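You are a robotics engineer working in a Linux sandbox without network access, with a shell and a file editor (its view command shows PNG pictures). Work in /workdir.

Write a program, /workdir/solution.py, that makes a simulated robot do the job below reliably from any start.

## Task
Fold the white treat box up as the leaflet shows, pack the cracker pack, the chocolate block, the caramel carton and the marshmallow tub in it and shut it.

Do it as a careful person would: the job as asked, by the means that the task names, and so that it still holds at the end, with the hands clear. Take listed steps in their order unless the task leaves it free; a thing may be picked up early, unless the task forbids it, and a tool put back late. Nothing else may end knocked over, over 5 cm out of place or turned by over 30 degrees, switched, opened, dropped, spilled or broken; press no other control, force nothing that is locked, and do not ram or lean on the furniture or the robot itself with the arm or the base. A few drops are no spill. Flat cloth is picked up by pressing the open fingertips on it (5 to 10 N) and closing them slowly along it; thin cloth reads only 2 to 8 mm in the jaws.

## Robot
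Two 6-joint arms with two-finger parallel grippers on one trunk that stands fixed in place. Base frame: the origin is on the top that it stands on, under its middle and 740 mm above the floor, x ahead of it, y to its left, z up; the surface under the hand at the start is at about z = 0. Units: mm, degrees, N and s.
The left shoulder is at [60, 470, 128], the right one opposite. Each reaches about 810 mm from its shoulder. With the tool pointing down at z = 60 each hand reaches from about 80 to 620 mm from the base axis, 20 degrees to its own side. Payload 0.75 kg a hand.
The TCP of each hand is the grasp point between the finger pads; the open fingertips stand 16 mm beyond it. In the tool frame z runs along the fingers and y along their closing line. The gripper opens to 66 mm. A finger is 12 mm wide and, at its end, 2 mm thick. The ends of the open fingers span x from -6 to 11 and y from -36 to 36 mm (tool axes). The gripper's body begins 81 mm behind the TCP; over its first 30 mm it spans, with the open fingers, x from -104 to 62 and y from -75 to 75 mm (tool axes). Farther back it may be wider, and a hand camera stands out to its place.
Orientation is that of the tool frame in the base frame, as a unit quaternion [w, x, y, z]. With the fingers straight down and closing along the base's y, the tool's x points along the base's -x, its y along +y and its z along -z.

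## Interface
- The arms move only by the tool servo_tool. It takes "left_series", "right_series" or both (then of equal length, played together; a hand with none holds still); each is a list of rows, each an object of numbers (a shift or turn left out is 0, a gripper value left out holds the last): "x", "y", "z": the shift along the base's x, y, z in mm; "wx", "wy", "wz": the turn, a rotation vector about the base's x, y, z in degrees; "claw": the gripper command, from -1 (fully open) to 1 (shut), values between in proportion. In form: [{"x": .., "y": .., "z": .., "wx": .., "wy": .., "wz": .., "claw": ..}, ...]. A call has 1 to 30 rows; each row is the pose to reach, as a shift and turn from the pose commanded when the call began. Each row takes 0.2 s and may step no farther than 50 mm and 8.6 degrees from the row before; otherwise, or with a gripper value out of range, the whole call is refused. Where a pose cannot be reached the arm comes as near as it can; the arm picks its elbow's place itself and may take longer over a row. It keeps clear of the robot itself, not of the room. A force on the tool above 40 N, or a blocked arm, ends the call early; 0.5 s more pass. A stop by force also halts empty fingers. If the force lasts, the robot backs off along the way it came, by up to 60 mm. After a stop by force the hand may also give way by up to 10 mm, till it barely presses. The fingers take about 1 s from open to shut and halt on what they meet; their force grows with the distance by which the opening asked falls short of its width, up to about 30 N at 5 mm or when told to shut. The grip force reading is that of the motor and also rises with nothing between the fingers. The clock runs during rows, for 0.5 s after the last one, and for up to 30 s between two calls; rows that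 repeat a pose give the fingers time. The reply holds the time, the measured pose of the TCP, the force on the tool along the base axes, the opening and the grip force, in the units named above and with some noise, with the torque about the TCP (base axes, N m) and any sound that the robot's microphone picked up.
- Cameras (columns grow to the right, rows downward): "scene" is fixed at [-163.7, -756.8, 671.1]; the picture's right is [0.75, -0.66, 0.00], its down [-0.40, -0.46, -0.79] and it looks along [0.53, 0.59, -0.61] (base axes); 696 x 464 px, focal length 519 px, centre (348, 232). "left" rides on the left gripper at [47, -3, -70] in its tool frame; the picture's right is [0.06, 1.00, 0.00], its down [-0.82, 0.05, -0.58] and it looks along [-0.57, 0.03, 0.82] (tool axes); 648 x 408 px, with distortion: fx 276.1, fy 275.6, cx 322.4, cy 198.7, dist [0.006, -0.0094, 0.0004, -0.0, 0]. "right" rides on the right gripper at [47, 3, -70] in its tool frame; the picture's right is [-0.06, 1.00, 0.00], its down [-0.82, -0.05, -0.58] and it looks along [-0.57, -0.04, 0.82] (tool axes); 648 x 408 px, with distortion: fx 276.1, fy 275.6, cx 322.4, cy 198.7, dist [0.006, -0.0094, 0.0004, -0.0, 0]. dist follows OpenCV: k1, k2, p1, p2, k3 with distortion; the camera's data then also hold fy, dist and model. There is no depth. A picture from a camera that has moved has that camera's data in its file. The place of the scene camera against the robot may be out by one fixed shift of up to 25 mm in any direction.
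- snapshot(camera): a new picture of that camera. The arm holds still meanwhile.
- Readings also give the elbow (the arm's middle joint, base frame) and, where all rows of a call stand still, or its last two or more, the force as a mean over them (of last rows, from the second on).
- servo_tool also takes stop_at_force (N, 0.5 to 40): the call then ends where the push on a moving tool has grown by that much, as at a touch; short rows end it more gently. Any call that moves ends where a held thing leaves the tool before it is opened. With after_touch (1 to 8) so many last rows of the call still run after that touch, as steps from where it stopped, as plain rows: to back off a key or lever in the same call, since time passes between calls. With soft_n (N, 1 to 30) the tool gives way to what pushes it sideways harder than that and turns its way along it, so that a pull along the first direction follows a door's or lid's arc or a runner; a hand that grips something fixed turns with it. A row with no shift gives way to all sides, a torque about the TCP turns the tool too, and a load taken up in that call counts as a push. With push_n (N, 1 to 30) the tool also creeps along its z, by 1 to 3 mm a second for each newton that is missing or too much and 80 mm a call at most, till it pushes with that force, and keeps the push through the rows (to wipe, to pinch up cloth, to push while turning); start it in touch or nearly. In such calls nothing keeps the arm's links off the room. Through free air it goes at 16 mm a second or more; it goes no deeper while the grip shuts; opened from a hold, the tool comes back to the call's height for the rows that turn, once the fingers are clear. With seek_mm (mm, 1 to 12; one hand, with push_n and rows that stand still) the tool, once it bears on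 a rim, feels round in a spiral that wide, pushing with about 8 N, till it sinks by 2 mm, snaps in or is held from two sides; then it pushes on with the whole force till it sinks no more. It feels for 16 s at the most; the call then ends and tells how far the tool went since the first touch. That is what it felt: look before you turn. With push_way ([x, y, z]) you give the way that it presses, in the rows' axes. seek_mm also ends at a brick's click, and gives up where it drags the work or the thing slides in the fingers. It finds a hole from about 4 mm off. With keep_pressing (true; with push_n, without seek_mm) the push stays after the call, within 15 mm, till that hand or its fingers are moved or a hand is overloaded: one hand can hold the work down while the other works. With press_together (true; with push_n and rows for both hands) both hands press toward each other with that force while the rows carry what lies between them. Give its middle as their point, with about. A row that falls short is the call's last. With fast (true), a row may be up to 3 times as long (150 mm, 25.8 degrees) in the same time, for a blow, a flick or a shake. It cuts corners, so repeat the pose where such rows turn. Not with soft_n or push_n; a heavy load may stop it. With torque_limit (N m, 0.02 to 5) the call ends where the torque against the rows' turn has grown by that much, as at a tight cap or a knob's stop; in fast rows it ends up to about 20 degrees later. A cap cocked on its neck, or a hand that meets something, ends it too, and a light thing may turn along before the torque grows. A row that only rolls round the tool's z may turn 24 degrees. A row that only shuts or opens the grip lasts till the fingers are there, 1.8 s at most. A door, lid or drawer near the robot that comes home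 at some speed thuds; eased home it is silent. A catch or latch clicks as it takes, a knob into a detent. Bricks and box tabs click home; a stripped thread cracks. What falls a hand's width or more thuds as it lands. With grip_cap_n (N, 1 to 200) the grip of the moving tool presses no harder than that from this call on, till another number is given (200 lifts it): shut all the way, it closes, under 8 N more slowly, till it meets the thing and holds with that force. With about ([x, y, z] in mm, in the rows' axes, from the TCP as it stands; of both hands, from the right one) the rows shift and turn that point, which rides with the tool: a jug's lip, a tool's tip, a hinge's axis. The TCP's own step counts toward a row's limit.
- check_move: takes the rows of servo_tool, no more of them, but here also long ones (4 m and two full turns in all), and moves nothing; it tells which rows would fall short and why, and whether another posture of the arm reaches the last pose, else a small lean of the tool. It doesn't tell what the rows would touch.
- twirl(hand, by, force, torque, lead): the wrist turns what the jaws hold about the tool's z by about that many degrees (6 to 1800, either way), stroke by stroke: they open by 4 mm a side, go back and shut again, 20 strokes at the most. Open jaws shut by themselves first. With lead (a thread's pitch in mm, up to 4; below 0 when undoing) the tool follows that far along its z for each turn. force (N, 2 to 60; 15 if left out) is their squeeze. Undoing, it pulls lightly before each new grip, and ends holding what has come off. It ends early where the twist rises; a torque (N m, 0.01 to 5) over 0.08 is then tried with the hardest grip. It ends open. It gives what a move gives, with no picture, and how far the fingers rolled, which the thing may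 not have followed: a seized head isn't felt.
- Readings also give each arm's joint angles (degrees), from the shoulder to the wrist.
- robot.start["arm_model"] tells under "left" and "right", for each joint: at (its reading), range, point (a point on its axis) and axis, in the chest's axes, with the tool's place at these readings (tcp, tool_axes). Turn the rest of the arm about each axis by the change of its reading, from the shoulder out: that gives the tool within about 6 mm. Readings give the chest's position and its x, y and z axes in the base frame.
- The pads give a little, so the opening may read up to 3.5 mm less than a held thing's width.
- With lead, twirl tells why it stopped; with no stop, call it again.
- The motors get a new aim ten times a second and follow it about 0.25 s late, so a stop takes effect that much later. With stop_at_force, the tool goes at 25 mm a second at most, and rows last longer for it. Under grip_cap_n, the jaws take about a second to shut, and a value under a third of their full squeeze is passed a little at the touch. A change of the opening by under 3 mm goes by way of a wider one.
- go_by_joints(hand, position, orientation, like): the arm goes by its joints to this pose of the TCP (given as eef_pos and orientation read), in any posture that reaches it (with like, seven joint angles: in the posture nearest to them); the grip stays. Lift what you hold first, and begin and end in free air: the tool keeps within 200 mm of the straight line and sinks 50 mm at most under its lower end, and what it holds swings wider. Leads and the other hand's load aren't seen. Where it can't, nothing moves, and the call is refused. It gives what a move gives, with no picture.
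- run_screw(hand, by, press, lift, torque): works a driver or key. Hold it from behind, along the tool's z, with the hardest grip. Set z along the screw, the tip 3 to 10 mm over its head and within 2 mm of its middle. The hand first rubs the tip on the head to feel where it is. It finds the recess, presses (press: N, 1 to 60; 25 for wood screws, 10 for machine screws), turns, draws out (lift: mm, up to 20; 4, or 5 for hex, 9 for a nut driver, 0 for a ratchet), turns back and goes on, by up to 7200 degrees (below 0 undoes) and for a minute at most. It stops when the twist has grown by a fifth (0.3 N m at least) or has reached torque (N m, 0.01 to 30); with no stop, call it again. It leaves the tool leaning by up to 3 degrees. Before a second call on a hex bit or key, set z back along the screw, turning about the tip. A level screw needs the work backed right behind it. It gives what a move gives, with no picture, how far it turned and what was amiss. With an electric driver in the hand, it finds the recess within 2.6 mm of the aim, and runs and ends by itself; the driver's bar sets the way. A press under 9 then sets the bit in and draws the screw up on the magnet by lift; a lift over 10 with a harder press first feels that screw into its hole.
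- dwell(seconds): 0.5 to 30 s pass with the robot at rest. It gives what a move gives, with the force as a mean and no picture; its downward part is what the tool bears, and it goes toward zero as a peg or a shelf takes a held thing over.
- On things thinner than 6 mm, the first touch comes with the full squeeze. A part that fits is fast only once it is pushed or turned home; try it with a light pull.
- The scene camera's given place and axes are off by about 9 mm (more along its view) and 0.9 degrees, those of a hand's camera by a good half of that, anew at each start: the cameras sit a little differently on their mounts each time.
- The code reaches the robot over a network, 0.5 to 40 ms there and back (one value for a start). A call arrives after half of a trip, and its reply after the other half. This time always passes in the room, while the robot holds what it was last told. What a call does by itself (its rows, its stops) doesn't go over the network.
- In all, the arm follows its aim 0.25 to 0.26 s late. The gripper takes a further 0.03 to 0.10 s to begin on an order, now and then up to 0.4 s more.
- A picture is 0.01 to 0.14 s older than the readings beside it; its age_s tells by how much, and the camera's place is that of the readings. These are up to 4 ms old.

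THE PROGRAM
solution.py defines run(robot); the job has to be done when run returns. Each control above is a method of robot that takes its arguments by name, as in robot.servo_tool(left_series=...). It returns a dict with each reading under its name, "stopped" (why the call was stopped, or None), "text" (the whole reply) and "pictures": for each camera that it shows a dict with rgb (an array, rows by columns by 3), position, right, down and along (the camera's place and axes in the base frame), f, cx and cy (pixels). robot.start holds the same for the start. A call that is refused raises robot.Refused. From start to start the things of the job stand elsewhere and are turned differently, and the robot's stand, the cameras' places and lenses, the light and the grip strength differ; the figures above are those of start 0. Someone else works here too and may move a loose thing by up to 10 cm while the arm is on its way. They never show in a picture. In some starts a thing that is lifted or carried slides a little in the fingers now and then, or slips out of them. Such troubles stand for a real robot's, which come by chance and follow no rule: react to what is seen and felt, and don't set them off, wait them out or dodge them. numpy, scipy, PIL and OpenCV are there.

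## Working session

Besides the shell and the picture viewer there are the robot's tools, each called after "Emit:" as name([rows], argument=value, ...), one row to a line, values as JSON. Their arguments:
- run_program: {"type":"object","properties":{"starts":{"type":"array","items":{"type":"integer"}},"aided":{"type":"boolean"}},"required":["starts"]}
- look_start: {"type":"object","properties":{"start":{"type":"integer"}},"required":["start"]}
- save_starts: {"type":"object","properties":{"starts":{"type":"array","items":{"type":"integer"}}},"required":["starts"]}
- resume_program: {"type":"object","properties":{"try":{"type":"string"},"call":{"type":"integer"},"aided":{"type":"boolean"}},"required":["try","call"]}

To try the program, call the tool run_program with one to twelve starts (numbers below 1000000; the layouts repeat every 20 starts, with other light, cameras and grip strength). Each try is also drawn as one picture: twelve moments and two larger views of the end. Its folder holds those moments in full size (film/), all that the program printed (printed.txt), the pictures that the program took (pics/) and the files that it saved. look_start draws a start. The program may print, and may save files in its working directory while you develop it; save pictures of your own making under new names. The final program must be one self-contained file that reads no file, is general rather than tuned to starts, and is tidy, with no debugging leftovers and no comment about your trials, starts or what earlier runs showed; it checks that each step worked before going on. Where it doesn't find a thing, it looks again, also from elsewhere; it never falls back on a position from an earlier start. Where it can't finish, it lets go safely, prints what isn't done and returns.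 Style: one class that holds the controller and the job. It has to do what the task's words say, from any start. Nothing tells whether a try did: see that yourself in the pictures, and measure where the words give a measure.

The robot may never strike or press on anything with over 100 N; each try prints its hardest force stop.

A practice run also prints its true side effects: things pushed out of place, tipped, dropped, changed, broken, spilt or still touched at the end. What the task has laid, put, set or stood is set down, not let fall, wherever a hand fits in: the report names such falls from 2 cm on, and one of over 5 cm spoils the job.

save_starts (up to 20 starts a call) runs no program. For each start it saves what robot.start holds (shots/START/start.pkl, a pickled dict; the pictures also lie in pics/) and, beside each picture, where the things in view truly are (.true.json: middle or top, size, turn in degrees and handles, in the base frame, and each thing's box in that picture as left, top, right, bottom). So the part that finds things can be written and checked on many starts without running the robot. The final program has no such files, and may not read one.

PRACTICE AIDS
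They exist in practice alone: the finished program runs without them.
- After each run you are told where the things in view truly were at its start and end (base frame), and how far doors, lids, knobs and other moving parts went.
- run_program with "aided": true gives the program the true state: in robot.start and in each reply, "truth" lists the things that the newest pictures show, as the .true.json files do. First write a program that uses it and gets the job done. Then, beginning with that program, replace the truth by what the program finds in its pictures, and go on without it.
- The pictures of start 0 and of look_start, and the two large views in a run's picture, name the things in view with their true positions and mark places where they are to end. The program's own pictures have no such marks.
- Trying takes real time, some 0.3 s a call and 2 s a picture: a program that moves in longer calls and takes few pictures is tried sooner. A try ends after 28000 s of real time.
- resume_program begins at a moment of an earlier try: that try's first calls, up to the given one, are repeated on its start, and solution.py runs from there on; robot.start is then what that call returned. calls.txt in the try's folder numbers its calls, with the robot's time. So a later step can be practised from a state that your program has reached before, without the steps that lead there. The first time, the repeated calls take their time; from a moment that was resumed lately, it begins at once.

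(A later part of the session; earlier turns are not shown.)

```bash
cd /workdir; cat dev/base1.py; echo ------; sed -n '/^class J/,$p' runs/027_start10/solution.py | cut -c1-260 | grep -v '^STATE'
```

```text
def grav(h,q):
    p,R,P,A=fk(h,q,True); pts=[(P[1]+P[2])/2,(P[2]+P[3])/2,P[3]+R[:,2]*80]; ms=[.8,.74,.9]; out=np.zeros(6)
    for j in range(1,5):
        for k,first in enumerate((1,3,5)):
            if j<=first: out[j]+=A[j]@np.cross(pts[k]-P[j],[0,0,-9.81e-3*ms[k]])
    return out
SAG=np.array([0,-.145,-.12,-.5,-.25,0]); FRIC=np.array([.05,.75,.38,.14,.28,.25])
COMP=np.array([.43,.24,.22,.6,.3,2])
TIP=np.array([0,0,16.]); A=lambda *a:np.array(a,float)
PARTS=['left side','right side','left front ear','right front ear','front wall','wall top','inner wall','left back ear','right back ear','back wall','lid','left lid wing','right lid wing','lid flap']
SHORT='LS RS LFE RFE FW WT IW LBE RBE BW LID LW RW FL'.split()
class C:
    """poses are of the fingertip (16 mm beyond the TCP), true frame"""
    def __init__(s,robot,state=None):
        s.r=robot; s.last=robot.start; s.log=[]; s.out=open('out.txt','w'); s.n=0
        s.dq={'right':A(-.69,-.55,.7,1.75,-.55,-2.5),'left':A(-.54,.04,-.18,.75,.75,1.1)}
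        s.bias={h:np.zeros(6) for h in SH}; s.aim={};s.want={};s.dir={};s.claw={}; s.th={}; s.F={h:np.zeros(3) for h in SH}
        for h in SH:
            q=s.q(h); s.aim[h]=(fk(h,q+SAG*grav(h,q)*.7)[0],DOWN); s.want[h]=s.tip(h); s.dir[h]=np.zeros(6); s.claw[h]=66
        if state: s.aim,s.want,s.dir,s.claw,s.n,s.th,s.F=pickle.loads(bytes.fromhex(state))
        s.keep('start',robot.start); s.fix()
    def say(s,*a): print(*a,file=s.out,flush=True)
    def keep(s,tag,r):
        d={k:v for k,v in r.items()}; d['tag']=tag
        if tag!='start': s.n+=1
        for t in r.get('truth',[]): s.th[t['name']]=t
        d['n']=s.n; d['state']=pickle.dumps((s.aim,s.want,s.dir,s.claw,s.n,s.th,s.F)); s.log.append(d)
        if 'left_eef_pos' in r: s.last=r
    def save(s): pickle.dump(s.log,open('log.pkl','wb'))
    def q(s,h): return ik(h,np.array(s.last[h+'_eef_pos']),q2R(s.last[h+'_orientation']),np.delete(s.last[h+'_joint angles'],2))
    def tip(s,h):
        p,R=fk(h,s.q(h)+s.dq[h]); return p+R@TIP,R
    def box(s):
        for l in s.log[::-1]:
            if any(t['name']=='white treat box' for t in l['truth']): return boxpose(l['truth'])
    def fix(s): s.T=s.box()
    def W(s,x,y,z,R=None,w=None,F=None):
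        t,Rb=s.T; return (t+Rb@A(x,y,z),None if R is None else Rb@R,w,None if F is None else Rb@A(*F))
    def tell(s,r):
        th={t['name']:t for t in r.get('truth',[])}; b=th.get('white treat box')
        return ('box %s %s t%s '%(b['centre'],b['yaw'],b['tilt']) if b else '').replace('.0','')+s.changed(th)
    def changed(s,th):
        old=s.__dict__.setdefault('told',{}); new={k:th['white treat box '+n]['now'] for k,n in zip(SHORT,PARTS) if 'white treat box '+n in th}; new={k:v for k,v in new.items() if abs(v-old.get(k,0))>2}; old.update(new)
        return ' '.join('%s=%.0f'%kv for kv in new.items())
    def go(s,step=35,turn=7,hold=0,jaw=14,quiet=0,on=0,**kw):
        """left/right: list of (p,R[,width]) or single"""
        G={h:kw.pop(h) for h in SH if h in kw}; G={h:(g if isinstance(g,list) else [g]) for h,g in G.items()}
        path={h:[] for h in G}; cur={h:(*s.want[h],s.claw[h],s.F[h]) for h in G}
        for k in range(max(map(len,G.values()))):
            nxt={}
            for h in G:
                g=G[h][min(k,len(G[h])-1)]; g=(*g,None,None)[:4]; nxt[h]=tuple(c if v is None else v for v,c in zip(g,cur[h]))
            n=max(max(1,int(np.ceil(np.linalg.norm(nxt[h][0]-cur[h][0])/step)),int(np.ceil(np.linalg.norm(vr(nxt[h][1]@cur[h][1].T))/turn)),int(np.ceil(abs(nxt[h][2]-cur[h][2])/jaw)),int(np.ceil(np.linalg.norm(nxt[h][3]-cur[h][3])/6))) for h in G)
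            for h in G:
                (p0,R0,w0,f0),(p1,R1,w1,f1)=cur[h],nxt[h]
                for f in np.arange(1,n+1)/n: path[h].append((p0+(p1-p0)*f,rv(vr(R1@R0.T)*f)@R0,w0+(w1-w0)*f,f0+(f1-f0)*f))
            cur=nxt
        cmd={}
        for h in G:
            path[h]+=[path[h][-1]]*(hold+1); p,R=s.want[h]; q0=ik(h,p-R@TIP,R,s.q(h)); cmd[h]=[]
            for i,(p,R,w,F) in enumerate(path[h]):
                q=ik(h,p-R@TIP,R,q0)
                if q is None or (q<LO+3).any() or (q>HI-3).any(): raise Exception(('unreachable',h,p,q))
                s.dir[h]=np.clip(s.dir[h]+(q-q0)/.15,-1,1); q0=q; q=q-s.dq[h]
                if hold>=0 and i==len(path[h])-1: s.dir[h]=s.dir[h]*0
                _,_,P,Ax=fk(h,q,True); tau=np.cross(Ax,p-P)@F/1000
                cmd[h].append((*fk(h,q+s.bias[h]+SAG*grav(h,q)+FRIC*s.dir[h]+COMP*tau),w))
        N=len(cmd[h])
        k=0
        while k<N:
            args={}
            for h in G:
                args[h+'_series']=[dict(zip(('x','y','z','wx','wy','wz','claw'),map(float,[*(p-s.aim[h][0]),*vr(R@s.aim[h][1].T),np.clip(1-w/33,-1,1)]))) for p,R,w in cmd[h][k:k+30]]
            r=s.r.servo_tool(**args,**kw); j=min(N,k+30)-1
            for h in G: s.aim[h]=cmd[h][j][:2]; s.want[h]=path[h][j][:2]; s.claw[h]=path[h][j][2]; s.F[h]=path[h][j][3]
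            s.keep('move',r); t,Rb=s.box(); msg='%d'%s.n
            for h in G:
                p,R=s.tip(h); msg+=' %s %s off %s F%s w%.1f g%.0f'%(h[0].upper(),((p-t)@Rb).round(1),((p-s.want[h][0])@Rb).round(1),np.round(r[h+'_force']).astype(int),r[h+'_grip_width'],r[h+'_finger_force'])
            if not quiet or r['stopped'] or r.get('heard'): s.say(' '.join(msg.split()),'|',s.tell(r),r.get('heard',''),(r['stopped'] or '')[:88].replace('the force on the tool passed its limit',''))
            if r['stopped']:
                for h in G: s.want[h]=s.tip(h); q=s.q(h); s.aim[h]=fk(h,q+SAG*grav(h,q)); s.dir[h]*=0; s.F[h]=s.F[h]*0
                if on and 'left the tool' in r['stopped']: k=min(N-1,k+int(r['stopped'].split()[3])); on-=1; continue
                break
            k+=30
        return r
    def trim(s,h):
        p,R=s.want[h]; q=s.q(h); s.bias[h]+=ik(h,p-R@TIP,R,q)-s.dq[h]-q
    def snap(s,c):
        r=s.r.snapshot(camera=c); s.keep('snap',r); s.say(s.n,'snap',c,s.tell(r)); return r

np.set_printoptions(suppress=True)
PIV={'left side':(91.5,0),'right side':(-91.5,0),'front wall':(0,96.5),'back wall':(0,-96.6)}
def boxpose(truth):
    th={t['name']:t for t in truth}; b0=th['white treat box']; a=[(0,0)]; b=[b0['centre'][:2]]
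    for k,v in PIV.items():
        if 'white treat box '+k in th: a.append(v); b.append(th['white treat box '+k]['pivot'][:2])
    a=np.array(a,float);b=np.array(b); U=a-a.mean(0);V=b-b.mean(0); y=np.radians(b0['yaw']+180)
    R=Rz(np.degrees(np.arctan2((U[:,0]*V[:,1]-U[:,1]*V[:,0]).sum()+3000*np.sin(y),(U*V).sum()+3000*np.cos(y))))
    return np.r_[b.mean(0)-R[:2,:2]@a.mean(0),0],R

------
class J(C):
    def q_(s,h,g,**k): return s.go(**{h:g},quiet=k.pop('quiet',1),**k)
    def note(s,tag): s.say(s.n,tag,s.tell(s.log[-1]),s.last.get('sound') or '')
    def hold(s,h,x,y,R,N=25):
        W=s.W; s.fix(); s.q_(h,[W(x,y,120,R,66),W(x,y,15,R)]); s.q_(h,[W(x,y,5,R),W(x,y,5,R,66,(0,0,-N))],step=6)
    def up(s,h,z=120):
        p,R=s.want[h]; s.q_(h,[(p,R,None,A(0,0,0)),(A(p[0],p[1],z),R)])
    def drag(s,h,x,y,R,goal,yaw=0):
        s.hold(h,x,y,R,12); s.T=(A(*goal,0),Rz(yaw)); s.q_(h,s.W(x,y,5,R,66,(0,0,-12)),step=10,turn=3); s.up(h); s.snap(h); s.fix()
    def scoop(s,h,c,out,L,R0,r,end,tilt=-25,F=8,mid=30):
        """outer fingertip runs in under the raised edge, then round the crease"""
        c=A(*c,1.5); out=A(*out,0); ax=np.cross(out,Z); W=s.W; s.fix()
        def at(u,z,a,f=Z*0):
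            R=rv(ax*a); return W(*(c+out*u+Z*z-R@out*33),R@R0,66,f)
        s.q_(h,[at(L+8,60,tilt),at(L+8,14,tilt)]); P=[at(L+8,3,tilt),at(L-8,3,tilt)]
        for th in np.arange(mid,end+1,5.): P.append(at(r*cosd(th),r*sind(th),tilt,F*(Z*cosd(th)-out*sind(th))))
        s.q_(h,P,step=5,hold=-1); s.note('scoop'); s.q_(h,[at(r*cosd(end)+15,r+10,tilt),at(30,L+30,tilt/2)],step=10); s.note('rest')
    def ear(s,h,sx,sy,R,lean=15,end=150,r=34):
        W=s.W; s.fix(); c=A(sx*(91.5+40*sind(lean)),sy*93.3,0)
        def at(th,o,z=24): return W(*(c+r*A(-sx*sind(th),sy*cosd(th),0)+o*A(sx*cosd(th),sy*sind(th),0)+Z*(z+r*sind(th)*sind(lean))),R,3)
        s.q_(h,[at(0,25,90),at(0,25)]); s.snap(h); s.q_(h,[at(t,11) for t in range(0,end+1,10)],step=8); s.note('ear')
        s.q_(h,[at(end-30,11,30),at(end-50,11,90)]); s.note('rest')
    def crease(s,c,out,R0):
        c=A(*c,3); out=A(*out,0); ax=np.cross(out,Z)
        def at(a,w,d,F=0,cl=None,z=0,P=0):
            R=rv(ax*a); return s.W(*(c-out*d+R@out*w/2+Z*z),R@R0,cl,-Z*F-out*P)
        return at
    def over(s,h,c,out,L,R0,d=44,end=176,N=20,r=27):
        at=s.crease(c,out,R0); s.fix()
        s.q_(h,[at(0,66,d,0,66,60),at(0,66,d,0,66,15)]); s.q_(h,[at(0,66,d),at(0,66,d,N),at(12,66,d,N),at(22,66,d,N)],step=6,turn=4,hold=-1); P=[]
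        for th in np.linspace(80,end,17):
            v=A(r*cosd(th)+1.5*sind(th)+d,r*sind(th)-1.5*cosd(th)-1.5); w=np.hypot(*v); P.append(at(np.degrees(np.arctan2(v[1],v[0])),w,d,N,w-4*sind(th)))
        s.q_(h,P[:8],hold=-1); s.note('over'); s.q_(h,P[8:],hold=2); s.note('over')
        s.q_(h,[at(15,w,d,0,z=3),at(15,w,d-12,0,z=25),at(0,w,d-25,0,z=60)],step=8); s.note('rest')
    def ang(s,name): return s.th.get('white treat box '+name,{'now':0})['now']
    def stroke(s,h,c,out,L,R0,N=20,P=6,amax=40,name='',short=5.5):
        at=s.crease(c,out,R0); s.fix(); s.q_(h,at(0,66,10,0,66,60)); s.snap(h); s.fix(); th0=s.ang(name)
        def chord(th): return A(L*cosd(th)+1.5*sind(th)+d,L*sind(th)-1.5*cosd(th)-1.5)
        flat=th0<4; w0=57 if flat else 60; d=w0-L*cosd(th0); log=[]
        def tell(r): log.append('%.0f w%.1f g%.0f N%.0f'%(s.ang(name),r[h+'_grip_width'],r[h+'_finger_force'],r[h+'_force'][2])); return r
        if flat:
            s.q_(h,[at(-5,66,d+5,z=15)]); s.q_(h,[at(-5,66,d+5,z=2.7),at(-5,66,d+5,3,z=2.7)],step=6)
            s.q_(h,at(-5,59,d+4,3,59,z=2.2),hold=1); s.q_(h,at(-5,59,d+4,N,z=2.2)); d+=2
            r=tell(s.q_(h,[at(a,w0,d,N,np.interp(a,[-5,-1],[58,48]),z=max(0,-w0*sind(a)-3),P=np.interp(a,[-5,-2],[0,P])) for a in np.linspace(-5,0,11)],hold=-1)); a0=-3.5
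        else:
            a0=-1.5; s.q_(h,[at(a0,66,d,z=15)]); s.q_(h,[at(a0,66,d),at(a0,66,d,N)],step=6); r=tell(s.q_(h,at(a0,w0,d,N,w0-short,P=P),jaw=4,hold=1))
        if th0<25: d=r[h+'_grip_width']-L*cosd(th0)+.5
        hh=chord(th0)@[-sind(a0),cosd(a0)]; path=[]; a=0; w=w0
        for th in np.arange(th0+6,131,3):
            v=chord(th); n=np.hypot(*v); u=np.degrees(np.arctan2(v[1],v[0])-np.arcsin(min(hh/n,.8)))
            if u>amax and th-amax<34: break
            u=min(u,amax); path.append((u,v@[cosd(u),sind(u)]-1))
        for part in np.array_split(path,2):
            if r['stopped']: break
            r=tell(s.q_(h,[at(a,w,d,N,w-short,P=P) for a,w in part],hold=-1)); a,w=part[-1]
        s.q_(h,[at(a-12,w,d,6,z=1),at(5,66,d,0,66,z=3)],jaw=8); s.q_(h,at(0,66,10,0,66,z=60)); s.note(' | '.join(log)+' rest %.0f'%s.ang(name))
    def fold(s,h,name,c,o,L,R):
        s.say('#',name)
        for k in range(6):
            s.stroke(h,c,o,L,R,name=name)
            if s.ang(name)>58: return
        raise Exception('not folded')
    def roll(s,h,R,sq=35):
        W=s.W; s.fix(); e=lambda a:A(0,cosd(a),sind(a))
        def at(f,b,w=None,F=0,o=1.5,z=0):
            T=A(0,96.5,1.5+z)+47.9*e(f)+6.9*e(f+b/2)+sq*e(f+b)+o*e(f+b-90); w=w or min(50,99-T[1])
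            return W(*(T+A(0,w/2,0)),R,w,F*e(f+b+90))
        s.q_(h,[at(45,40,50,z=50,o=25),at(45,40,50,o=25,z=-3)]); s.snap(h)
        s.q_(h,[at(f,42,50,4) for f in range(46,95,6)],hold=-1); s.note('up')
        for bs in (range(48,95,6),range(96,125,6),range(126,155,6),range(156,181,6)):
            s.q_(h,[at(92,b,50 if b<100 else None,8 if b<130 else 4) for b in bs],hold=-1,quiet=0)
        s.q_(h,(s.want[h][0],R,0),hold=3,quiet=0); s.note('shut'); s.snap('right')
        s.q_(h,(s.want[h][0],R,40,Z*0),hold=2); s.up(h); s.note('rest'); s.snap('right')
    def front(s,h,R0,sq=32):
        W=s.W; s.fix(); e=lambda a:A(0,cosd(a),sind(a))
        def tip(T,a,F=Z*0): return W(*(T-e(a)*33),Rx(a)@R0,66,F)
        def at(f,b,a,F): return tip(A(0,96.5,1.5)+47.9*e(f)+6.9*e(f+b/2)+sq*e(f+b)+1.5*e(f+b-90),a,F*e(f+b+90))
        s.q_(h,[tip(A(0,208,60),-35),tip(A(0,208,14),-35)])
        s.q_(h,[tip(A(0,208,3),-35),tip(A(0,192,3),-35)]+[at(f,20,-35,3) for f in range(6,92,5)],step=9,hold=-1); s.note('front')
        s.q_(h,[at(93,b,-35+(b-20)*.3,7) for b in range(26,111,6)],hold=-1); s.note('curl')
        s.q_(h,[at(85,70,-10,0),at(60,45,-10,0),tip(A(0,150,100),-5),tip(A(0,160,140),0)],step=10); s.note('rest')
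    def over(s,h,c,out,L,R0,d0=38,end=176,N=18,r=28):
        at=s.crease(c,out,R0); s.fix(); d=d0
        s.q_(h,[at(0,66,d,0,66,65)]); s.snap(h); s.fix(); s.q_(h,at(0,66,d,0,66,15),step=15); s.q_(h,[at(0,66,d),at(0,66,d,N),at(12,66,d,N),at(24,64,d,N,62)],step=6,turn=4,hold=-1); P=[]
        for th in np.linspace(80,end,20):
            d=np.interp(th,[138,165],[d0,max(d0,L+7)]); z=np.interp(th,[135,145],[0,2])
            v=A(r*cosd(th)+1.5*sind(th)+d,r*sind(th)-1.5*cosd(th)-1.5-z); w=np.hypot(*v); P.append(at(np.degrees(np.arctan2(v[1],v[0])),w,d,N,w-4*sind(th),z))
        s.q_(h,P[:12],hold=-1); s.note('over'); s.q_(h,P[12:],hold=2); s.note('over')
        s.q_(h,[at(0,w,d,0,z=14),at(0,w,d-12,0,z=32),at(0,w,d-25,0,z=65)],step=8); s.note('rest')
    def over(s,h,c,out,L,R0,d=41,end=162,N=18,r=27):
        at=s.crease(c,out,R0); s.fix()
        s.q_(h,[at(0,66,d,0,66,65)]); s.snap(h); s.fix(); s.q_(h,at(0,66,d,0,66,15),step=15); s.q_(h,[at(0,66,d),at(0,66,d,N),at(12,66,d,N),at(24,64,d,N,62)],step=6,turn=4,hold=-1); P=[]
        for th in np.linspace(80,end,20):
            v=A(r*cosd(th)+1.5*sind(th)+d,r*sind(th)-1.5*cosd(th)-1.5); w=np.hypot(*v); a=np.degrees(np.arctan2(v[1],v[0])); P.append(at(a,w,d,N,w-3*sind(th)))
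        s.q_(h,P,hold=2,on=3,quiet=0)
        s.q_(h,[at(a,w,d,0,z=6),at(10,w,d-8,0,z=28),at(0,w,d-25,0,z=65)],step=8,on=2); s.note('rest')
    def ear(s,h,sx,sy,R0,lean=0,end=150,r=45):
        W=s.W; s.fix(); c=A(sx*(91.5+15*sind(lean)),sy*93.3,0); R=rv(A(-15*sy,26*sx,0))@R0
        def at(th,o,z=14): return W(*(c+r*A(-sx*sind(th),sy*cosd(th),0)+o*A(sx*cosd(th),sy*sind(th),0)+Z*(z+r*sind(th)*sind(lean))),R,3)
        s.q_(h,[at(0,35,90),at(0,20)]); s.snap(h)
        for ts in ((0,10,20),(30,40,50,60),range(70,end+1,10)): s.q_(h,[at(t,np.interp(t,[0,90,150],[3,8,22]),14+t*.1) for t in ts],step=8,hold=-1); s.note('ear')
        s.q_(h,[at(end-30,20,36),at(end-50,20,90)]); s.note('rest')
    def over(s,h,name,c,out,L,R0,end=168,N=20):
        at=s.crease(c,out,R0); s.fix()
        s.q_(h,[at(0,66,40,0,66,65)]); s.snap(h); s.fix(); d=min(L+8,64-L*cosd(s.ang(name))); r=min(d-16,L-9)
        s.q_(h,[at(0,66,d-7,0,66,55),at(0,66,d-7,0,66,15)],step=15); s.q_(h,[at(0,66,d,z=6),at(0,66,d),at(0,66,d,N)],step=6); P=[(12,66),(22,66)]
        for th in np.linspace(100,end,16):
            v=A(r*cosd(th)+1.5*sind(th)+d,r*sind(th)-1.5*cosd(th)-1.5); P.append((np.degrees(np.arctan2(v[1],v[0])),min(66,np.hypot(*v))))
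        s.q_(h,[at(a,w,d,N,w-3) for a,w in P],turn=4,hold=2,on=3,quiet=0)
        s.q_(h,[at(a,w,d,N/2,min(66,w+3)) for a,w in P[::-2]]+[at(0,66,d,N/2,66)],on=2); s.q_(h,[at(0,66,d,0,z=3),at(0,66,d-10,z=15),at(0,66,d-20,z=65)],step=15); s.note('rest')
def run(robot):
    b=J(robot,STATE); W=b.W
    try:
        HL=Rx(-30)@RL; HR=Rx(30)@RR
        b.over('right','left side',(91.5,20),(1,0),47.8,RR); b.over('right','right side',(-91.5,40),(-1,0),47.8,RR)
        b.hold('right',0,-80,HR,15); b.q_('left',W(0,160,120,RL,3))
        for sx in (1,-1): b.ear('left',sx,1,RL,lean=0,end=150)
        b.up('right',40); b.q_('left',W(0,170,120,DOWN,66))
        if min(b.ang('left front ear'),b.ang('right front ear'))<50: return
        b.stroke('left',(0,147),(0,1),50.3,DOWN,name='inner wall',short=7)
        b.hold('right',0,-115,HR,20)
        b.front('left',DOWN); b.snap('right')
        b.roll('left',DOWN)
    finally: b.save()
```

```bash
cd /workdir; for f in dev/e5.py dev/e6.py dev/e7.py dev/e8.py dev/e9.py; do echo "## $f"; cut -c1-260 $f; done; ls runs | tr '\n' ' '
```

```text
## dev/e5.py
def run(robot):
    b=C(robot); W=b.W
    try:
        b.go(left=W(0,300,150,Rx(-25)@RL,66),right=W(0,0,120,RR,66))
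        probe(b,'right','left side',(91.5,0),(1,0),47.8,RR,(2,6,6,6,10,10,14,18,22,28))
        probe(b,'right','right side',(-91.5,-20),(-1,0),47.8,RR,(2,6,6,6,10,10,14,18,22,28),cap=18)
        probe(b,'right','left lid wing',(87.6,-250),(1,0),39.4,RR,(2,6,6,6,10,10,14,18,22,28))
    finally: b.save()
## dev/e6.py
RR=Rz(90)@DOWN; RL=Rz(-90)@DOWN
def arc(b,h,name,c,out,L,R0,a0=-10,F=8,N=8,follow=0,ths=((4,8),(12,16),(22,28),(36,44),(52,60)),lift=3.5):
    c=A(*c,1.5); out=A(*out,0); ax=np.cross(out,[0,0,1]); W=b.W; Z=A(0,0,1)
    def at(th,F,N=0,o=0,z=0):
        R=rv(ax*(a0+follow*th)); P=rv(ax*th)
        return W(*(c+P@(out*(L+o)-Z*1.5)-R@out*33+Z*z),R@R0,66,P@(-out*F+Z*lift*min(1,th/23))-Z*N)
    def go(g,**k):
        r=b.go(**{h:g},quiet=1,**k); t,Rb=b.box(); p,R=b.tip(h); p=(p-t)@Rb; R=Rb.T@R; y=R[:,1]*np.sign(R[:,1]@out); w=r[h+'_grip_width']
        th=b.th['white treat box '+name]['now']; o=(p+y*w/2-c)@rv(ax*th)
        b.say(b.n,'a %.0f th %.1f along %.1f h %.1f F'%(np.degrees(np.arcsin(y[2])),th,o@out-L,1.5-o[2]),np.round(r[h+'_force']),r['stopped'] or '')
        return th
    b.say('#',name,a0,F,N,follow)
    b.fix(); b.go(**{h:[at(0,0,0,4,80),at(0,0,0,4,12)]},quiet=1); b.snap(h); go([at(0,0,0,4),at(0,0,2,4)],step=6)
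    go([at(0,0,1),at(0,F,1)],step=2); go(at(0,F,N))
    for tt in ths:
        if go([at(t,F) for t in tt],hold=-1)<tt[-1]-12: break
    b.go(**{h:[at(tt[-1],0,0,10),at(tt[-1],0,0,10,60)]},quiet=1); b.snap(h)
def run(robot):
    b=C(robot); W=b.W
    try:
        H=Rx(-25)@RL
        b.go(left=[W(0,110,150,H,66),W(0,110,15,H,66)],right=W(0,-80,120,RR,66))
        b.go(left=[W(0,110,4,H,66),W(0,110,4,H,66,(0,0,-20))],step=6)
        arc(b,'right','left side',(91.5,-20),(1,0),47.8,RR,-10,8,8)
        arc(b,'right','right side',(-91.5,-20),(-1,0),47.8,RR,-25,8,8,follow=.5)
    finally: b.save()
## dev/e7.py
RR=Rz(90)@DOWN; RL=Rz(-90)@DOWN
def probe(b,h,name,c,out,L,R0,angs,short=4.5,N=25,w0=55,push=0):
    c=A(*c,3); out=A(*out,0); ax=np.cross(out,[0,0,1]); W=b.W
    def at(a,w,d,F=N,cl=None,z=0):
        R=rv(ax*a); return W(*(c-out*d+R@out*w/2+[0,0,z]),R@R0,cl,(0,0,-F)-out*push*(F>10))
    def go(g,**k):
        r=b.go(**{h:g},quiet=1,**k); t,Rb=b.box(); p,R=b.tip(h); p=(p-t)@Rb; R=Rb.T@R; y=R[:,1]*np.sign(R[:,1]@out); w=r[h+'_grip_width']
        th=b.th.get('white treat box '+name,{'now':0})['now']; E=c-[0,0,1.5]+rv(ax*th)@out*L; o=p+y*w/2; i=p-y*w/2
        b.say(b.n,'t %.1f a %.0f th %.1f w %.1f g %.1f N %.0f h %.1f d %.1f'%(r['t'],np.degrees(np.arcsin(y[2])),th,w,r[h+'_finger_force'],r[h+'_force'][2],1.5-(E-o)@R[:,2],-(i-c)@out),r['stopped'] or '')
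        return w
    a0=-np.degrees(3.2/w0); d=(66+w0)/2-L-.5; b.say('#',name,short,N)
    b.fix(); b.go(**{h:[at(a0,66,d,0,66,80),at(a0,66,d,0,66,15)]},quiet=1); b.snap(h); b.go(**{h:[at(a0,66,d,0),at(a0,66,d,6)]},step=6,quiet=1)
    go(at(a0,66,d,6,cl=w0),hold=2)
    b.go(**{h:at(a0,66,d,N)},quiet=1)
    w=go(at(a0,66,d,N,cl=w0-1.5-short),jaw=99,hold=2); d-=(66-w)/2
    for a in angs:
        if go(at(a,w,d),hold=-1)<w0-1-short: break
    go(at(a,w,d,F=0,cl=66),hold=3); b.go(**{h:at(0,66,d,F=0,z=80)})
def run(robot):
    b=C(robot); W=b.W
    try:
        b.go(left=W(0,300,150,Rx(-25)@RL,66),right=W(0,0,120,RR,66))
        S=(5,12,20,30,40)
        probe(b,'right','left side',(91.5,0),(1,0),47.8,RR,S,short=9,N=28,push=8)
        probe(b,'right','left lid wing',(87.6,-250),(1,0),39.4,RR,S,short=10,w0=48,N=28,push=8)
        probe(b,'right','right lid wing',(-87.6,-240),(-1,0),39.4,RR,S,short=10,w0=48,N=28,push=8)
        probe(b,'right','lid flap',(30,-327),(0,-1),41.2,DOWN,S,short=10,w0=49,N=28,push=8)
        b.go(right=W(50,-250,150,DOWN,66))
        probe(b,'left','inner wall',(0,144.4),(0,1),52.9,DOWN,S,short=9,w0=59,N=28,push=8)
    finally: b.save()
## dev/e8.py
def run(robot):
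    b=C(robot,STATE); W=b.W
    try:
        H=Rx(-25)@RL
        b.go(left=[W(20,-60,150,H,66),W(20,-60,15,H,66)],right=W(120,-235,70,DOWN,0),quiet=1); b.snap('right')
        b.go(left=[W(20,-60,4,H,66),W(20,-60,4,H,66,(0,0,-25))],right=W(116,-235,25,DOWN,0),step=6)
        for th in (90,110,130,145,160,175,185,200):
            b.fix(); b.go(right=W(87.6+28*cosd(th)+4*sind(th),-235,1.5+28*sind(th)-1.5*cosd(th),DOWN,0,(-12*sind(th),0,12*cosd(th))),step=4,hold=-1)
        b.go(right=W(60,-235,60,DOWN,0,(0,0,0)),step=10)
        b.snap('right')
    finally: b.save()
## dev/e9.py
def run(robot):
    b=J(robot,STATE); W=b.W; at=b.lidpose; h='right'
    try:
        b.tuck()
        for t in (2,5,10,30): b.keep('dwell',robot.dwell(seconds=t))
        b.snap('left')
    finally: b.save()
002_start0 003_start10 003_start11 003_start30 004_start10 005_start10 006_start10 007_start10 008_start10 009_start10 010_start10 011_start10 012_start10 013_start10 014_start10 015_start10 016_start10 017_start10 018_start10 019_start10 020_start10 021_start10 022_start10 023_start10 024_start10 025_start10 026_start10 027_start10 028_start10 029_start10 030_start10 031_start10 032_start10 033_start10 034_start10 035_start10 036_start10 037_start10 038_start10 039_start10 040_start10 041_start10 042_start10 043_start10 044_start10 045_start10 046_start10 047_start10 048_start100 048_start101 048_start102 048_start103 048_start104 048_start105 048_start106 048_start107 048_start108 048_start109 048_start113 048_start114 
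```

View /workdir/start0/pics/000_scene.png

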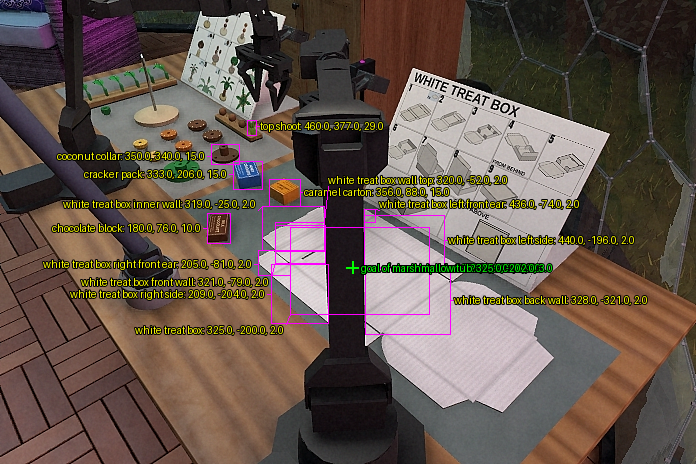

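```bash
cd /workdir; for r in 028 029 030 031 032 033 034 035 036 037 038 039 040 041 042 043 044 045 046; do echo "## $r"; sed -n '/^def run/,$p' runs/${r}_start10/solution.py | cut -c1-240 | grep -v '^STATE' | tail -n +2 | grep -v 'finally\|try:'; done; ls tmp | head -50; ls runs/048_start100 runs/048_start100/pics | head -60
```

```text
## 028
    b=J(robot,STATE); W=b.W
        HL=Rx(-30)@RL; HR=Rx(30)@RR
        b.up('right',40); b.q_('left',W(0,170,120,DOWN,66))
        for k in range(5):
            b.stroke('left',(0,147),(0,1),50.3,DOWN,name='inner wall',short=7)
            if b.ang('inner wall')+b.ang('wall top')>15: break
        b.hold('right',0,-105,HR,15)
        b.front('left',DOWN); b.snap('right')
        b.roll('left',DOWN)
## 029
    b=K(robot,STATE); W=b.W
        b.roll('left',DOWN)
## 030
    b=K(robot,STATE); W=b.W
        b.curl('left',DOWN); b.roll('left',DOWN)
## 031
    b=J(robot,STATE); W=b.W
        b.hold('right',0,-80,HR,15); b.q_('left',W(0,160,120,RL,4))
        for sx in (1,-1): b.ear('left',sx,1,RL)
        b.snap('right'); b.up('right',40); b.q_('left',W(0,170,120,DOWN,66))
        for k in range(5):
            b.stroke('left',(0,147),(0,1),50.3,DOWN,name='inner wall',short=7)
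            if b.ang('inner wall')+b.ang('wall top')>8: break
        b.hold('right',0,-105,HR,20)
        b.front('left',DOWN); b.roll('left',DOWN)
## 032
    b=J(robot,STATE); W=b.W
        b.hold('right',0,-35,Rx(35)@RR,20)
        b.front('left',DOWN); b.roll('left',DOWN)
## 033
    b=J(robot,STATE); W=b.W
        b.go(left=W(0,88,16,DOWN,20,(0,0,0)),hold=1)
        b.go(left=W(0,91,18,DOWN,0,(0,0,0)),hold=3,jaw=4)
        b.go(left=W(0,93,18,DOWN,0,(0,0,6)),hold=3); b.say(b.last['text'][:150],[k for k in b.last if 'left' not in k and 'right' not in k])
        b.snap('right')
        b.go(left=W(0,93,14,DOWN,0,(0,0,-10)),hold=3)
        b.go(left=W(0,93,14,DOWN,24,(0,0,0)),hold=3); b.snap('right')
## 034
    b=J(robot,STATE); W=b.W
        b.up('left'); b.q_('left',W(0,330,150,RL,66)); b.up('right')
        b.drag('right',0,-30,RR,(255,50))
        b.q_('right',W(0,-170,120,RR,4)); b.hold('left',0,50,Rx(-20)@RL,12)
        for sx in (1,-1): b.ear('right',sx,-1,RR)
        b.up('left'); b.q_('left',W(0,130,150,RL,66)); b.q_('right',W(0,-250,100,RR,66))
        for n,sx in (('left',1),('right',-1)):
            b.fold('right',n+' lid wing',(87.6*sx,-250),(sx,0),38.5,RR); b.over('right',n+' lid wing',(87.6*sx,-250),(sx,0),38.5,RR,end=176)
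        b.q_('right',W(0,-320,100,DOWN,66))
        b.fold('right','lid flap',(0,-327),(0,-1),41.2,DOWN); b.over('right','lid flap',(0,-327),(0,-1),41.2,DOWN,end=176)
        b.snap('right'); b.snap('scene')
## 035
    b=J(robot,STATE); W=b.W
        b.up('left'); b.q_('right',W(0,-270,100,RR,66)); b.q_('left',W(0,100,150,RL,66))
        for n,c,o,L,R,cap in (('left lid wing',(87.6,-235),(1,0),39.4,RR,14),('right lid wing',(-87.6,-235),(-1,0),39.4,RR,17),('lid flap',(0,-327),(0,-1),41.2,DOWN,15)):
            b.fold('right',n,c,o,L,R,90,cap=cap)
        b.snap('left'); b.snap('scene')
## 036
    b=J(robot,STATE); W=b.W
        b.drag('right',0,-180,RR,(240,65),17)
        b.fold('right','lid flap',(0,-327),(0,-1),41.2,DOWN,90)
        b.snap('left'); b.snap('scene')
## 037
    b=J(robot,STATE); W=b.W; at=b.lidpose; h='right'
        b.grab('left'); b.lift(h)
        b.q_(h,[W(0,-350,160,Rx(35)@RR,50),W(0,-345,30),at(16,0,30,r=170)])
        for bs in (range(18,61,6),range(66,91,6)): b.q_(h,[at(t,0,F=1.5) for t in bs],quiet=0)
        b.snap('left')
        for ls in (range(5,31,5),range(35,46,5),range(50,56,5)): b.q_(h,[at(90,t,F=2) for t in ls],quiet=0)
        b.snap('left'); b.q_('left',[W(0,55,6,None,None,(0,0,0)),W(0,85,62),W(0,200,90)])
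        for ls in (range(60,76,5),range(78,85,3),range(87,91,3)): b.q_(h,[at(88,t+2,F=2) for t in ls],quiet=0)
        b.snap('left'); b.q_(h,at(90,90,F=8),quiet=0,hold=2); b.q_(h,at(90,90,60),quiet=0,hold=3,step=10); b.snap('left'); b.snap('scene')
## 038
    b=J(robot,STATE); W=b.W; at=b.lidpose; h='right'
        b.hold('left',0,35,Rx(-15)@RL,12); b.lift(h)
        b.q_(h,[W(40,-200,190,DOWN,50),W(0,-360,170,Rx(35)@DOWN,50),at(25,0,25,r=200),at(25,0,25,r=170)])
        for bs in (range(28,61,6),range(66,91,6)): b.q_(h,[at(t,0,r=np.interp(t,[50,85],[170,120]),F=1.5) for t in bs],quiet=0)
        b.snap('left')
        for ls in (range(5,31,5),range(35,36,5)): b.q_(h,[at(90,t,r=np.interp(t,[0,50],[120,150]),F=2) for t in ls],quiet=0)
        b.snap('left')
## 039
    b=J(robot,STATE); W=b.W; at=b.lidpose; h='right'
        b.hold('left',0,35,Rx(-15)@RL,12); b.lift(h)
        b.q_(h,[W(-60,-200,190,DOWN,50),W(0,-360,170,Rx(35)@DOWN,50),at(25,0,25,r=200),at(25,0,25,r=170)])
        for bs in (range(28,61,6),range(66,91,6)): b.q_(h,[at(t,0,r=np.interp(t,[50,85],[170,120]),F=1.5) for t in bs],quiet=0)
        b.snap('left')
        for ls in (range(5,31,5),range(35,36,5)): b.q_(h,[at(90,t,r=np.interp(t,[0,50],[120,150]),F=2) for t in ls],quiet=0)
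        b.snap('left')
## 040
    b=J(robot,STATE); W=b.W; at=b.lidpose; h='right'
        b.q_(h,[W(-60,-200,150,DOWN,4),W(0,-360,130,Rx(35)@DOWN,4),W(0,-360,15),W(0,-315,15)])
        for bs in (range(10,61,6),range(66,91,6)): b.q_(h,[at(t,0,r=np.interp(t,[50,85],[170,120]),F=1.5) for t in bs],quiet=0)
        b.snap('left')
        b.q_(h,[at(90,t,r=np.interp(t,[0,50],[120,150]),F=2) for t in range(5,36,5)],quiet=0)
        b.snap('left'); b.q_('left',[W(0,35,6,None,None,(0,0,0)),W(0,45,62),W(0,200,90,HL)]); b.note('free')
        for ls in (range(40,56,5),range(60,76,5),range(78,85,3),range(87,91,3)): b.q_(h,[at(88,t+2,F=2) for t in ls],quiet=0)
        b.snap('left'); b.q_(h,at(90,90,F=8),quiet=0,hold=2); b.q_(h,at(90,90,60),quiet=0,hold=3,step=10); b.snap('left'); b.snap('scene')
## 041
    b=J(robot,STATE); W=b.W; at=b.lidpose; h='right'
        b.q_(h,[at(90,t,r=120,F=2) for t in (5,10)],quiet=0); b.q_(h,[at(t,0,r=np.interp(t,[50,85],[175,120])) for t in range(85,39,-5)],quiet=0)
        b.q_('left',[W(0,35,6,None,None,(0,0,0)),W(0,40,75),W(0,120,75,HL),W(0,106,42)]); b.note('free'); b.fix()
        b.q_(h,[at(t,0,r=np.interp(t,[50,85],[175,165]),F=1.5) for t in range(45,91,5)],quiet=0)
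        for ls in (range(5,36,5),range(40,56,5),range(60,76,5),range(78,85,3),range(87,91,3)): b.q_(h,[at(88,t+2,F=2) for t in ls],quiet=0)
        b.snap('left'); b.q_(h,at(90,90,F=8),quiet=0,hold=2); b.q_(h,at(90,90,60),quiet=0,hold=3,step=10); b.snap('left'); b.snap('scene')
## 042
    b=J(robot,STATE); W=b.W; at=b.lidpose; h='right'
        b.q_('left',W(0,150,60,HL))
        b.q_(h,[at(90,74,r=145,F=2)],step=4,quiet=0); b.snap('left'); b.fix()
        for ls in (range(78,85,3),range(87,91,3)): b.q_(h,[at(90,t,r=150,F=2) for t in ls],quiet=0)
        b.snap('left'); b.q_(h,at(90,90,r=155,F=8),quiet=0,hold=2); b.q_(h,at(90,90,20,r=155),quiet=0,hold=3,step=10); b.snap('left'); b.q_(h,at(90,90,60,r=155),quiet=0,hold=3,step=10); b.snap('left'); b.snap('scene')
## 043
    b=J(robot,STATE); W=b.W; at=b.lidpose; h='right'
        b.q_(h,[at(90,t,F=1) for t in (58,62)],quiet=0); b.fix()
        G=Rx(-40)@RL; b.q_('left',[W(0,115,42),W(0,115,60,G),W(0,89,60)],step=10,quiet=0)
        for ls in ((66,70,74),(76,78,80,82)): b.q_(h,[at(90,t,r=155,F=2) for t in ls],quiet=0)
        b.snap('left'); b.q_('left',W(0,150,70))
        b.q_(h,[at(90,t,r=155,F=2) for t in (84,87,90)],quiet=0)
        b.snap('left'); b.q_(h,at(90,90,r=155,F=8),quiet=0,hold=2); b.snap('scene'); b.q_(h,at(90,90,20,r=155),quiet=0,hold=3,step=10); b.snap('left'); b.q_(h,at(90,90,60,r=155),quiet=0,hold=3,step=10); b.snap('left'); b.snap('scene')
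## 044
    b=J(robot,STATE); W=b.W; at=b.lidpose; h='right'
        b.q_(h,[at(90,90,2,r=160,F=0),at(90,90,2,r=178,F=0),at(90,90,r=178,F=20)],quiet=0,hold=2)
        for i in range(4): b.keep('dwell',robot.dwell(seconds=30))
        b.snap('scene')
        for l in (80,70,60,50,40,20): b.q_(h,at(90,l,r=160),quiet=0,hold=3,step=10)
        b.q_(h,[at(80,20),at(70,15),at(60,10)],quiet=0); b.snap('scene'); b.snap('left')
## 045
    b=J(robot,STATE); W=b.W; at=b.lidpose; h='right'
        b.stroke('right','lid flap',(0,-327),(0,-1),41.2,DOWN,end=100)
        b.snap('left')
        b.hold('left',0,35,Rx(-15)@RL,12); b.lift(h)
        b.q_(h,[W(-60,-200,150,DOWN,4),W(0,-360,130,Rx(35)@DOWN,4),W(0,-360,15),W(0,-315,15)])
        for bs in (range(10,61,6),range(66,91,6)): b.q_(h,[at(t,0,r=np.interp(t,[50,85],[170,120]),F=1.5) for t in bs],quiet=0)
        b.q_(h,[at(t,0,r=np.interp(t,[50,85],[175,120])) for t in range(85,34,-5)],quiet=0)
        G=Rx(-45)@RL
        b.q_('left',[W(0,35,6,None,None,(0,0,0)),W(0,40,75),W(0,120,75,G),W(0,105,42)]); b.note('free'); b.fix()
        b.q_(h,[at(t,0,r=np.interp(t,[50,85],[175,150]),F=1.5) for t in range(45,91,5)],quiet=0)
        for ls in (range(5,36,5),range(40,66,5)): b.q_(h,[at(88,t+2,r=150,F=2) for t in ls],quiet=0)
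        b.snap('left'); b.fix()
        def fl(T,f,off=0,N=0,s=24):
            n=e(270-T-f); return W(*(A(0,-97.6,49.3)+182.6*e(180-T)+s*e(180-T-f)+(1.5+off+6*abs(n@e(-45)))*n),G,66,-N*n)
        b.q_('left',[W(0,125,50),W(0,130,100),fl(155,57,12)],step=15); b.trim('left')
        b.q_('left',[fl(155,57),fl(158,64,N=2)],step=4,quiet=0)
        b.q_(h,[at(88,67,20,r=150),W(0,-125,100,HR,66),W(0,-120,35),W(0,-104,35)],quiet=0); b.snap('right')
        for f in (75,85,95,105):
            N=np.interp(f,[60,105],[2,12]); b.go(left=fl(160,f,N=N),right=W(0,-104,35,HR,66,(0,N*sind(f-20),0)),step=2)
        b.snap('left')
## 046
    b=J(robot,STATE); W=b.W; at=b.lidpose; h='right'
        G=Rx(-45)@RL
        def fl(T,f,off=0,N=0,s=24):
            n=e(270-T-f); return W(*(A(0,-97.6,49.3)+182.6*e(180-T)+s*e(180-T-f)+(1.5+off+6*abs(n@e(-45)))*n),G,66,-N*n)
        b.go(left=[fl(T,106,N=5) for T in (162,165,168,171)],right=W(0,-104,35,HR,66,(0,5,0)),step=4)
        b.q_(h,[W(0,-115,35,HR,66,(0,0,0)),W(0,-115,90),W(0,20,100),W(0,20,76)],quiet=0,step=15)
        b.q_('left',W(0,130,65),quiet=0,step=10)
        b.q_(h,W(0,20,52,HR,66,(0,0,-10)),quiet=0,step=4,hold=3)
        b.q_(h,W(0,20,130,HR,66,(0,0,0)),quiet=0)
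        for t in (2,5,10,30): b.keep('dwell',robot.dwell(seconds=t))
        b.snap('left')
a.png
b.png
lay.png
log.pkl
m0.png
m12.png
m18.png
m6.png
out.txt
tab.py
tab2.py
runs/048_start100:
calls.txt
film
film.png
log.pkl
out.txt
pics
printed.txt
solution.py

runs/048_start100/pics:
000_left.json
000_left.png
000_right.json
000_right.png
000_scene.json
000_scene.png
005_right.json
005_right.png
007_right.json
007_right.png
010_right.json
010_right.png
012_right.json
012_right.png
017_left.json
017_left.png
019_left.json
019_left.png
022_left.json
022_left.png
024_left.json
024_left.png
027_left.json
027_left.png
029_left.json
029_left.png
032_left.json
032_left.png
034_left.json
034_left.png
037_left.json
037_left.png
041_right.json
041_right.png
043_right.json
043_right.png
046_right.json
046_right.png
048_right.json
048_right.png
051_right.json
051_right.png
053_right.json
053_right.png
056_right.json
056_right.png
058_right.json
058_right.png
061_right.json
```

```bash
cd /workdir; ls runs/002_start0/pics | grep png; python3 - <<'E'
import cv2,glob
f=sorted(glob.glob('runs/048_start100/pics/*.png'))
print([x.split('/')[-1] for x in f])
E
cat dev/mont.py
```

```text
000_left.png
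000_right.png
000_scene.png
002_right.png
004_right.png
006_right.png
009_right.png
011_right.png
013_right.png
016_left.png
017_scene.png
019_left.png
022_left.png
023_right.png
['000_left.png', '000_right.png', '000_scene.png', '005_right.png', '007_right.png', '010_right.png', '012_right.png', '017_left.png', '019_left.png', '022_left.png', '024_left.png', '027_left.png', '029_left.png', '032_left.png', '034_left.png', '037_left.png', '041_right.png', '043_right.png', '046_right.png', '048_right.png', '051_right.png', '053_right.png', '056_right.png', '058_right.png', '061_right.png', '065_left.png', '067_left.png', '069_left.png', '072_left.png', '076_left.png', '078_left.png', '080_left.png', '083_left.png']
import sys,cv2,numpy as np
# mont.py out cols scale [r] files...
out=sys.argv[1]; cols=int(sys.argv[2]); sc=float(sys.argv[3]); fs=sys.argv[4:]
rot=fs[0]=='r'
if rot: fs=fs[1:]
ims=[]
for f in fs:
    im=cv2.imread(f)
    if rot and 'scene' not in f: im=im[::-1,::-1].copy()
    im=cv2.resize(im,None,fx=sc,fy=sc,interpolation=cv2.INTER_AREA if sc<1 else cv2.INTER_CUBIC)
    cv2.putText(im,f.split('/')[-1][:-4],(4,14),0,.45,(0,255,255),1); ims.append(im)
H=max(i.shape[0] for i in ims);W=max(i.shape[1] for i in ims)
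ims=[cv2.copyMakeBorder(i,0,H-i.shape[0],0,W-i.shape[1],0) for i in ims]
while len(ims)%cols: ims.append(ims[0]*0)
cv2.imwrite(out,np.vstack([np.hstack(ims[k:k+cols]) for k in range(0,len(ims),cols)]))
```

```bash
cd /workdir; python3 dev/mont.py tmp/a.png 2 1.3 r runs/002_start0/pics/00[469]_right.png runs/002_start0/pics/011_right.png
```

```text
(no output)
```

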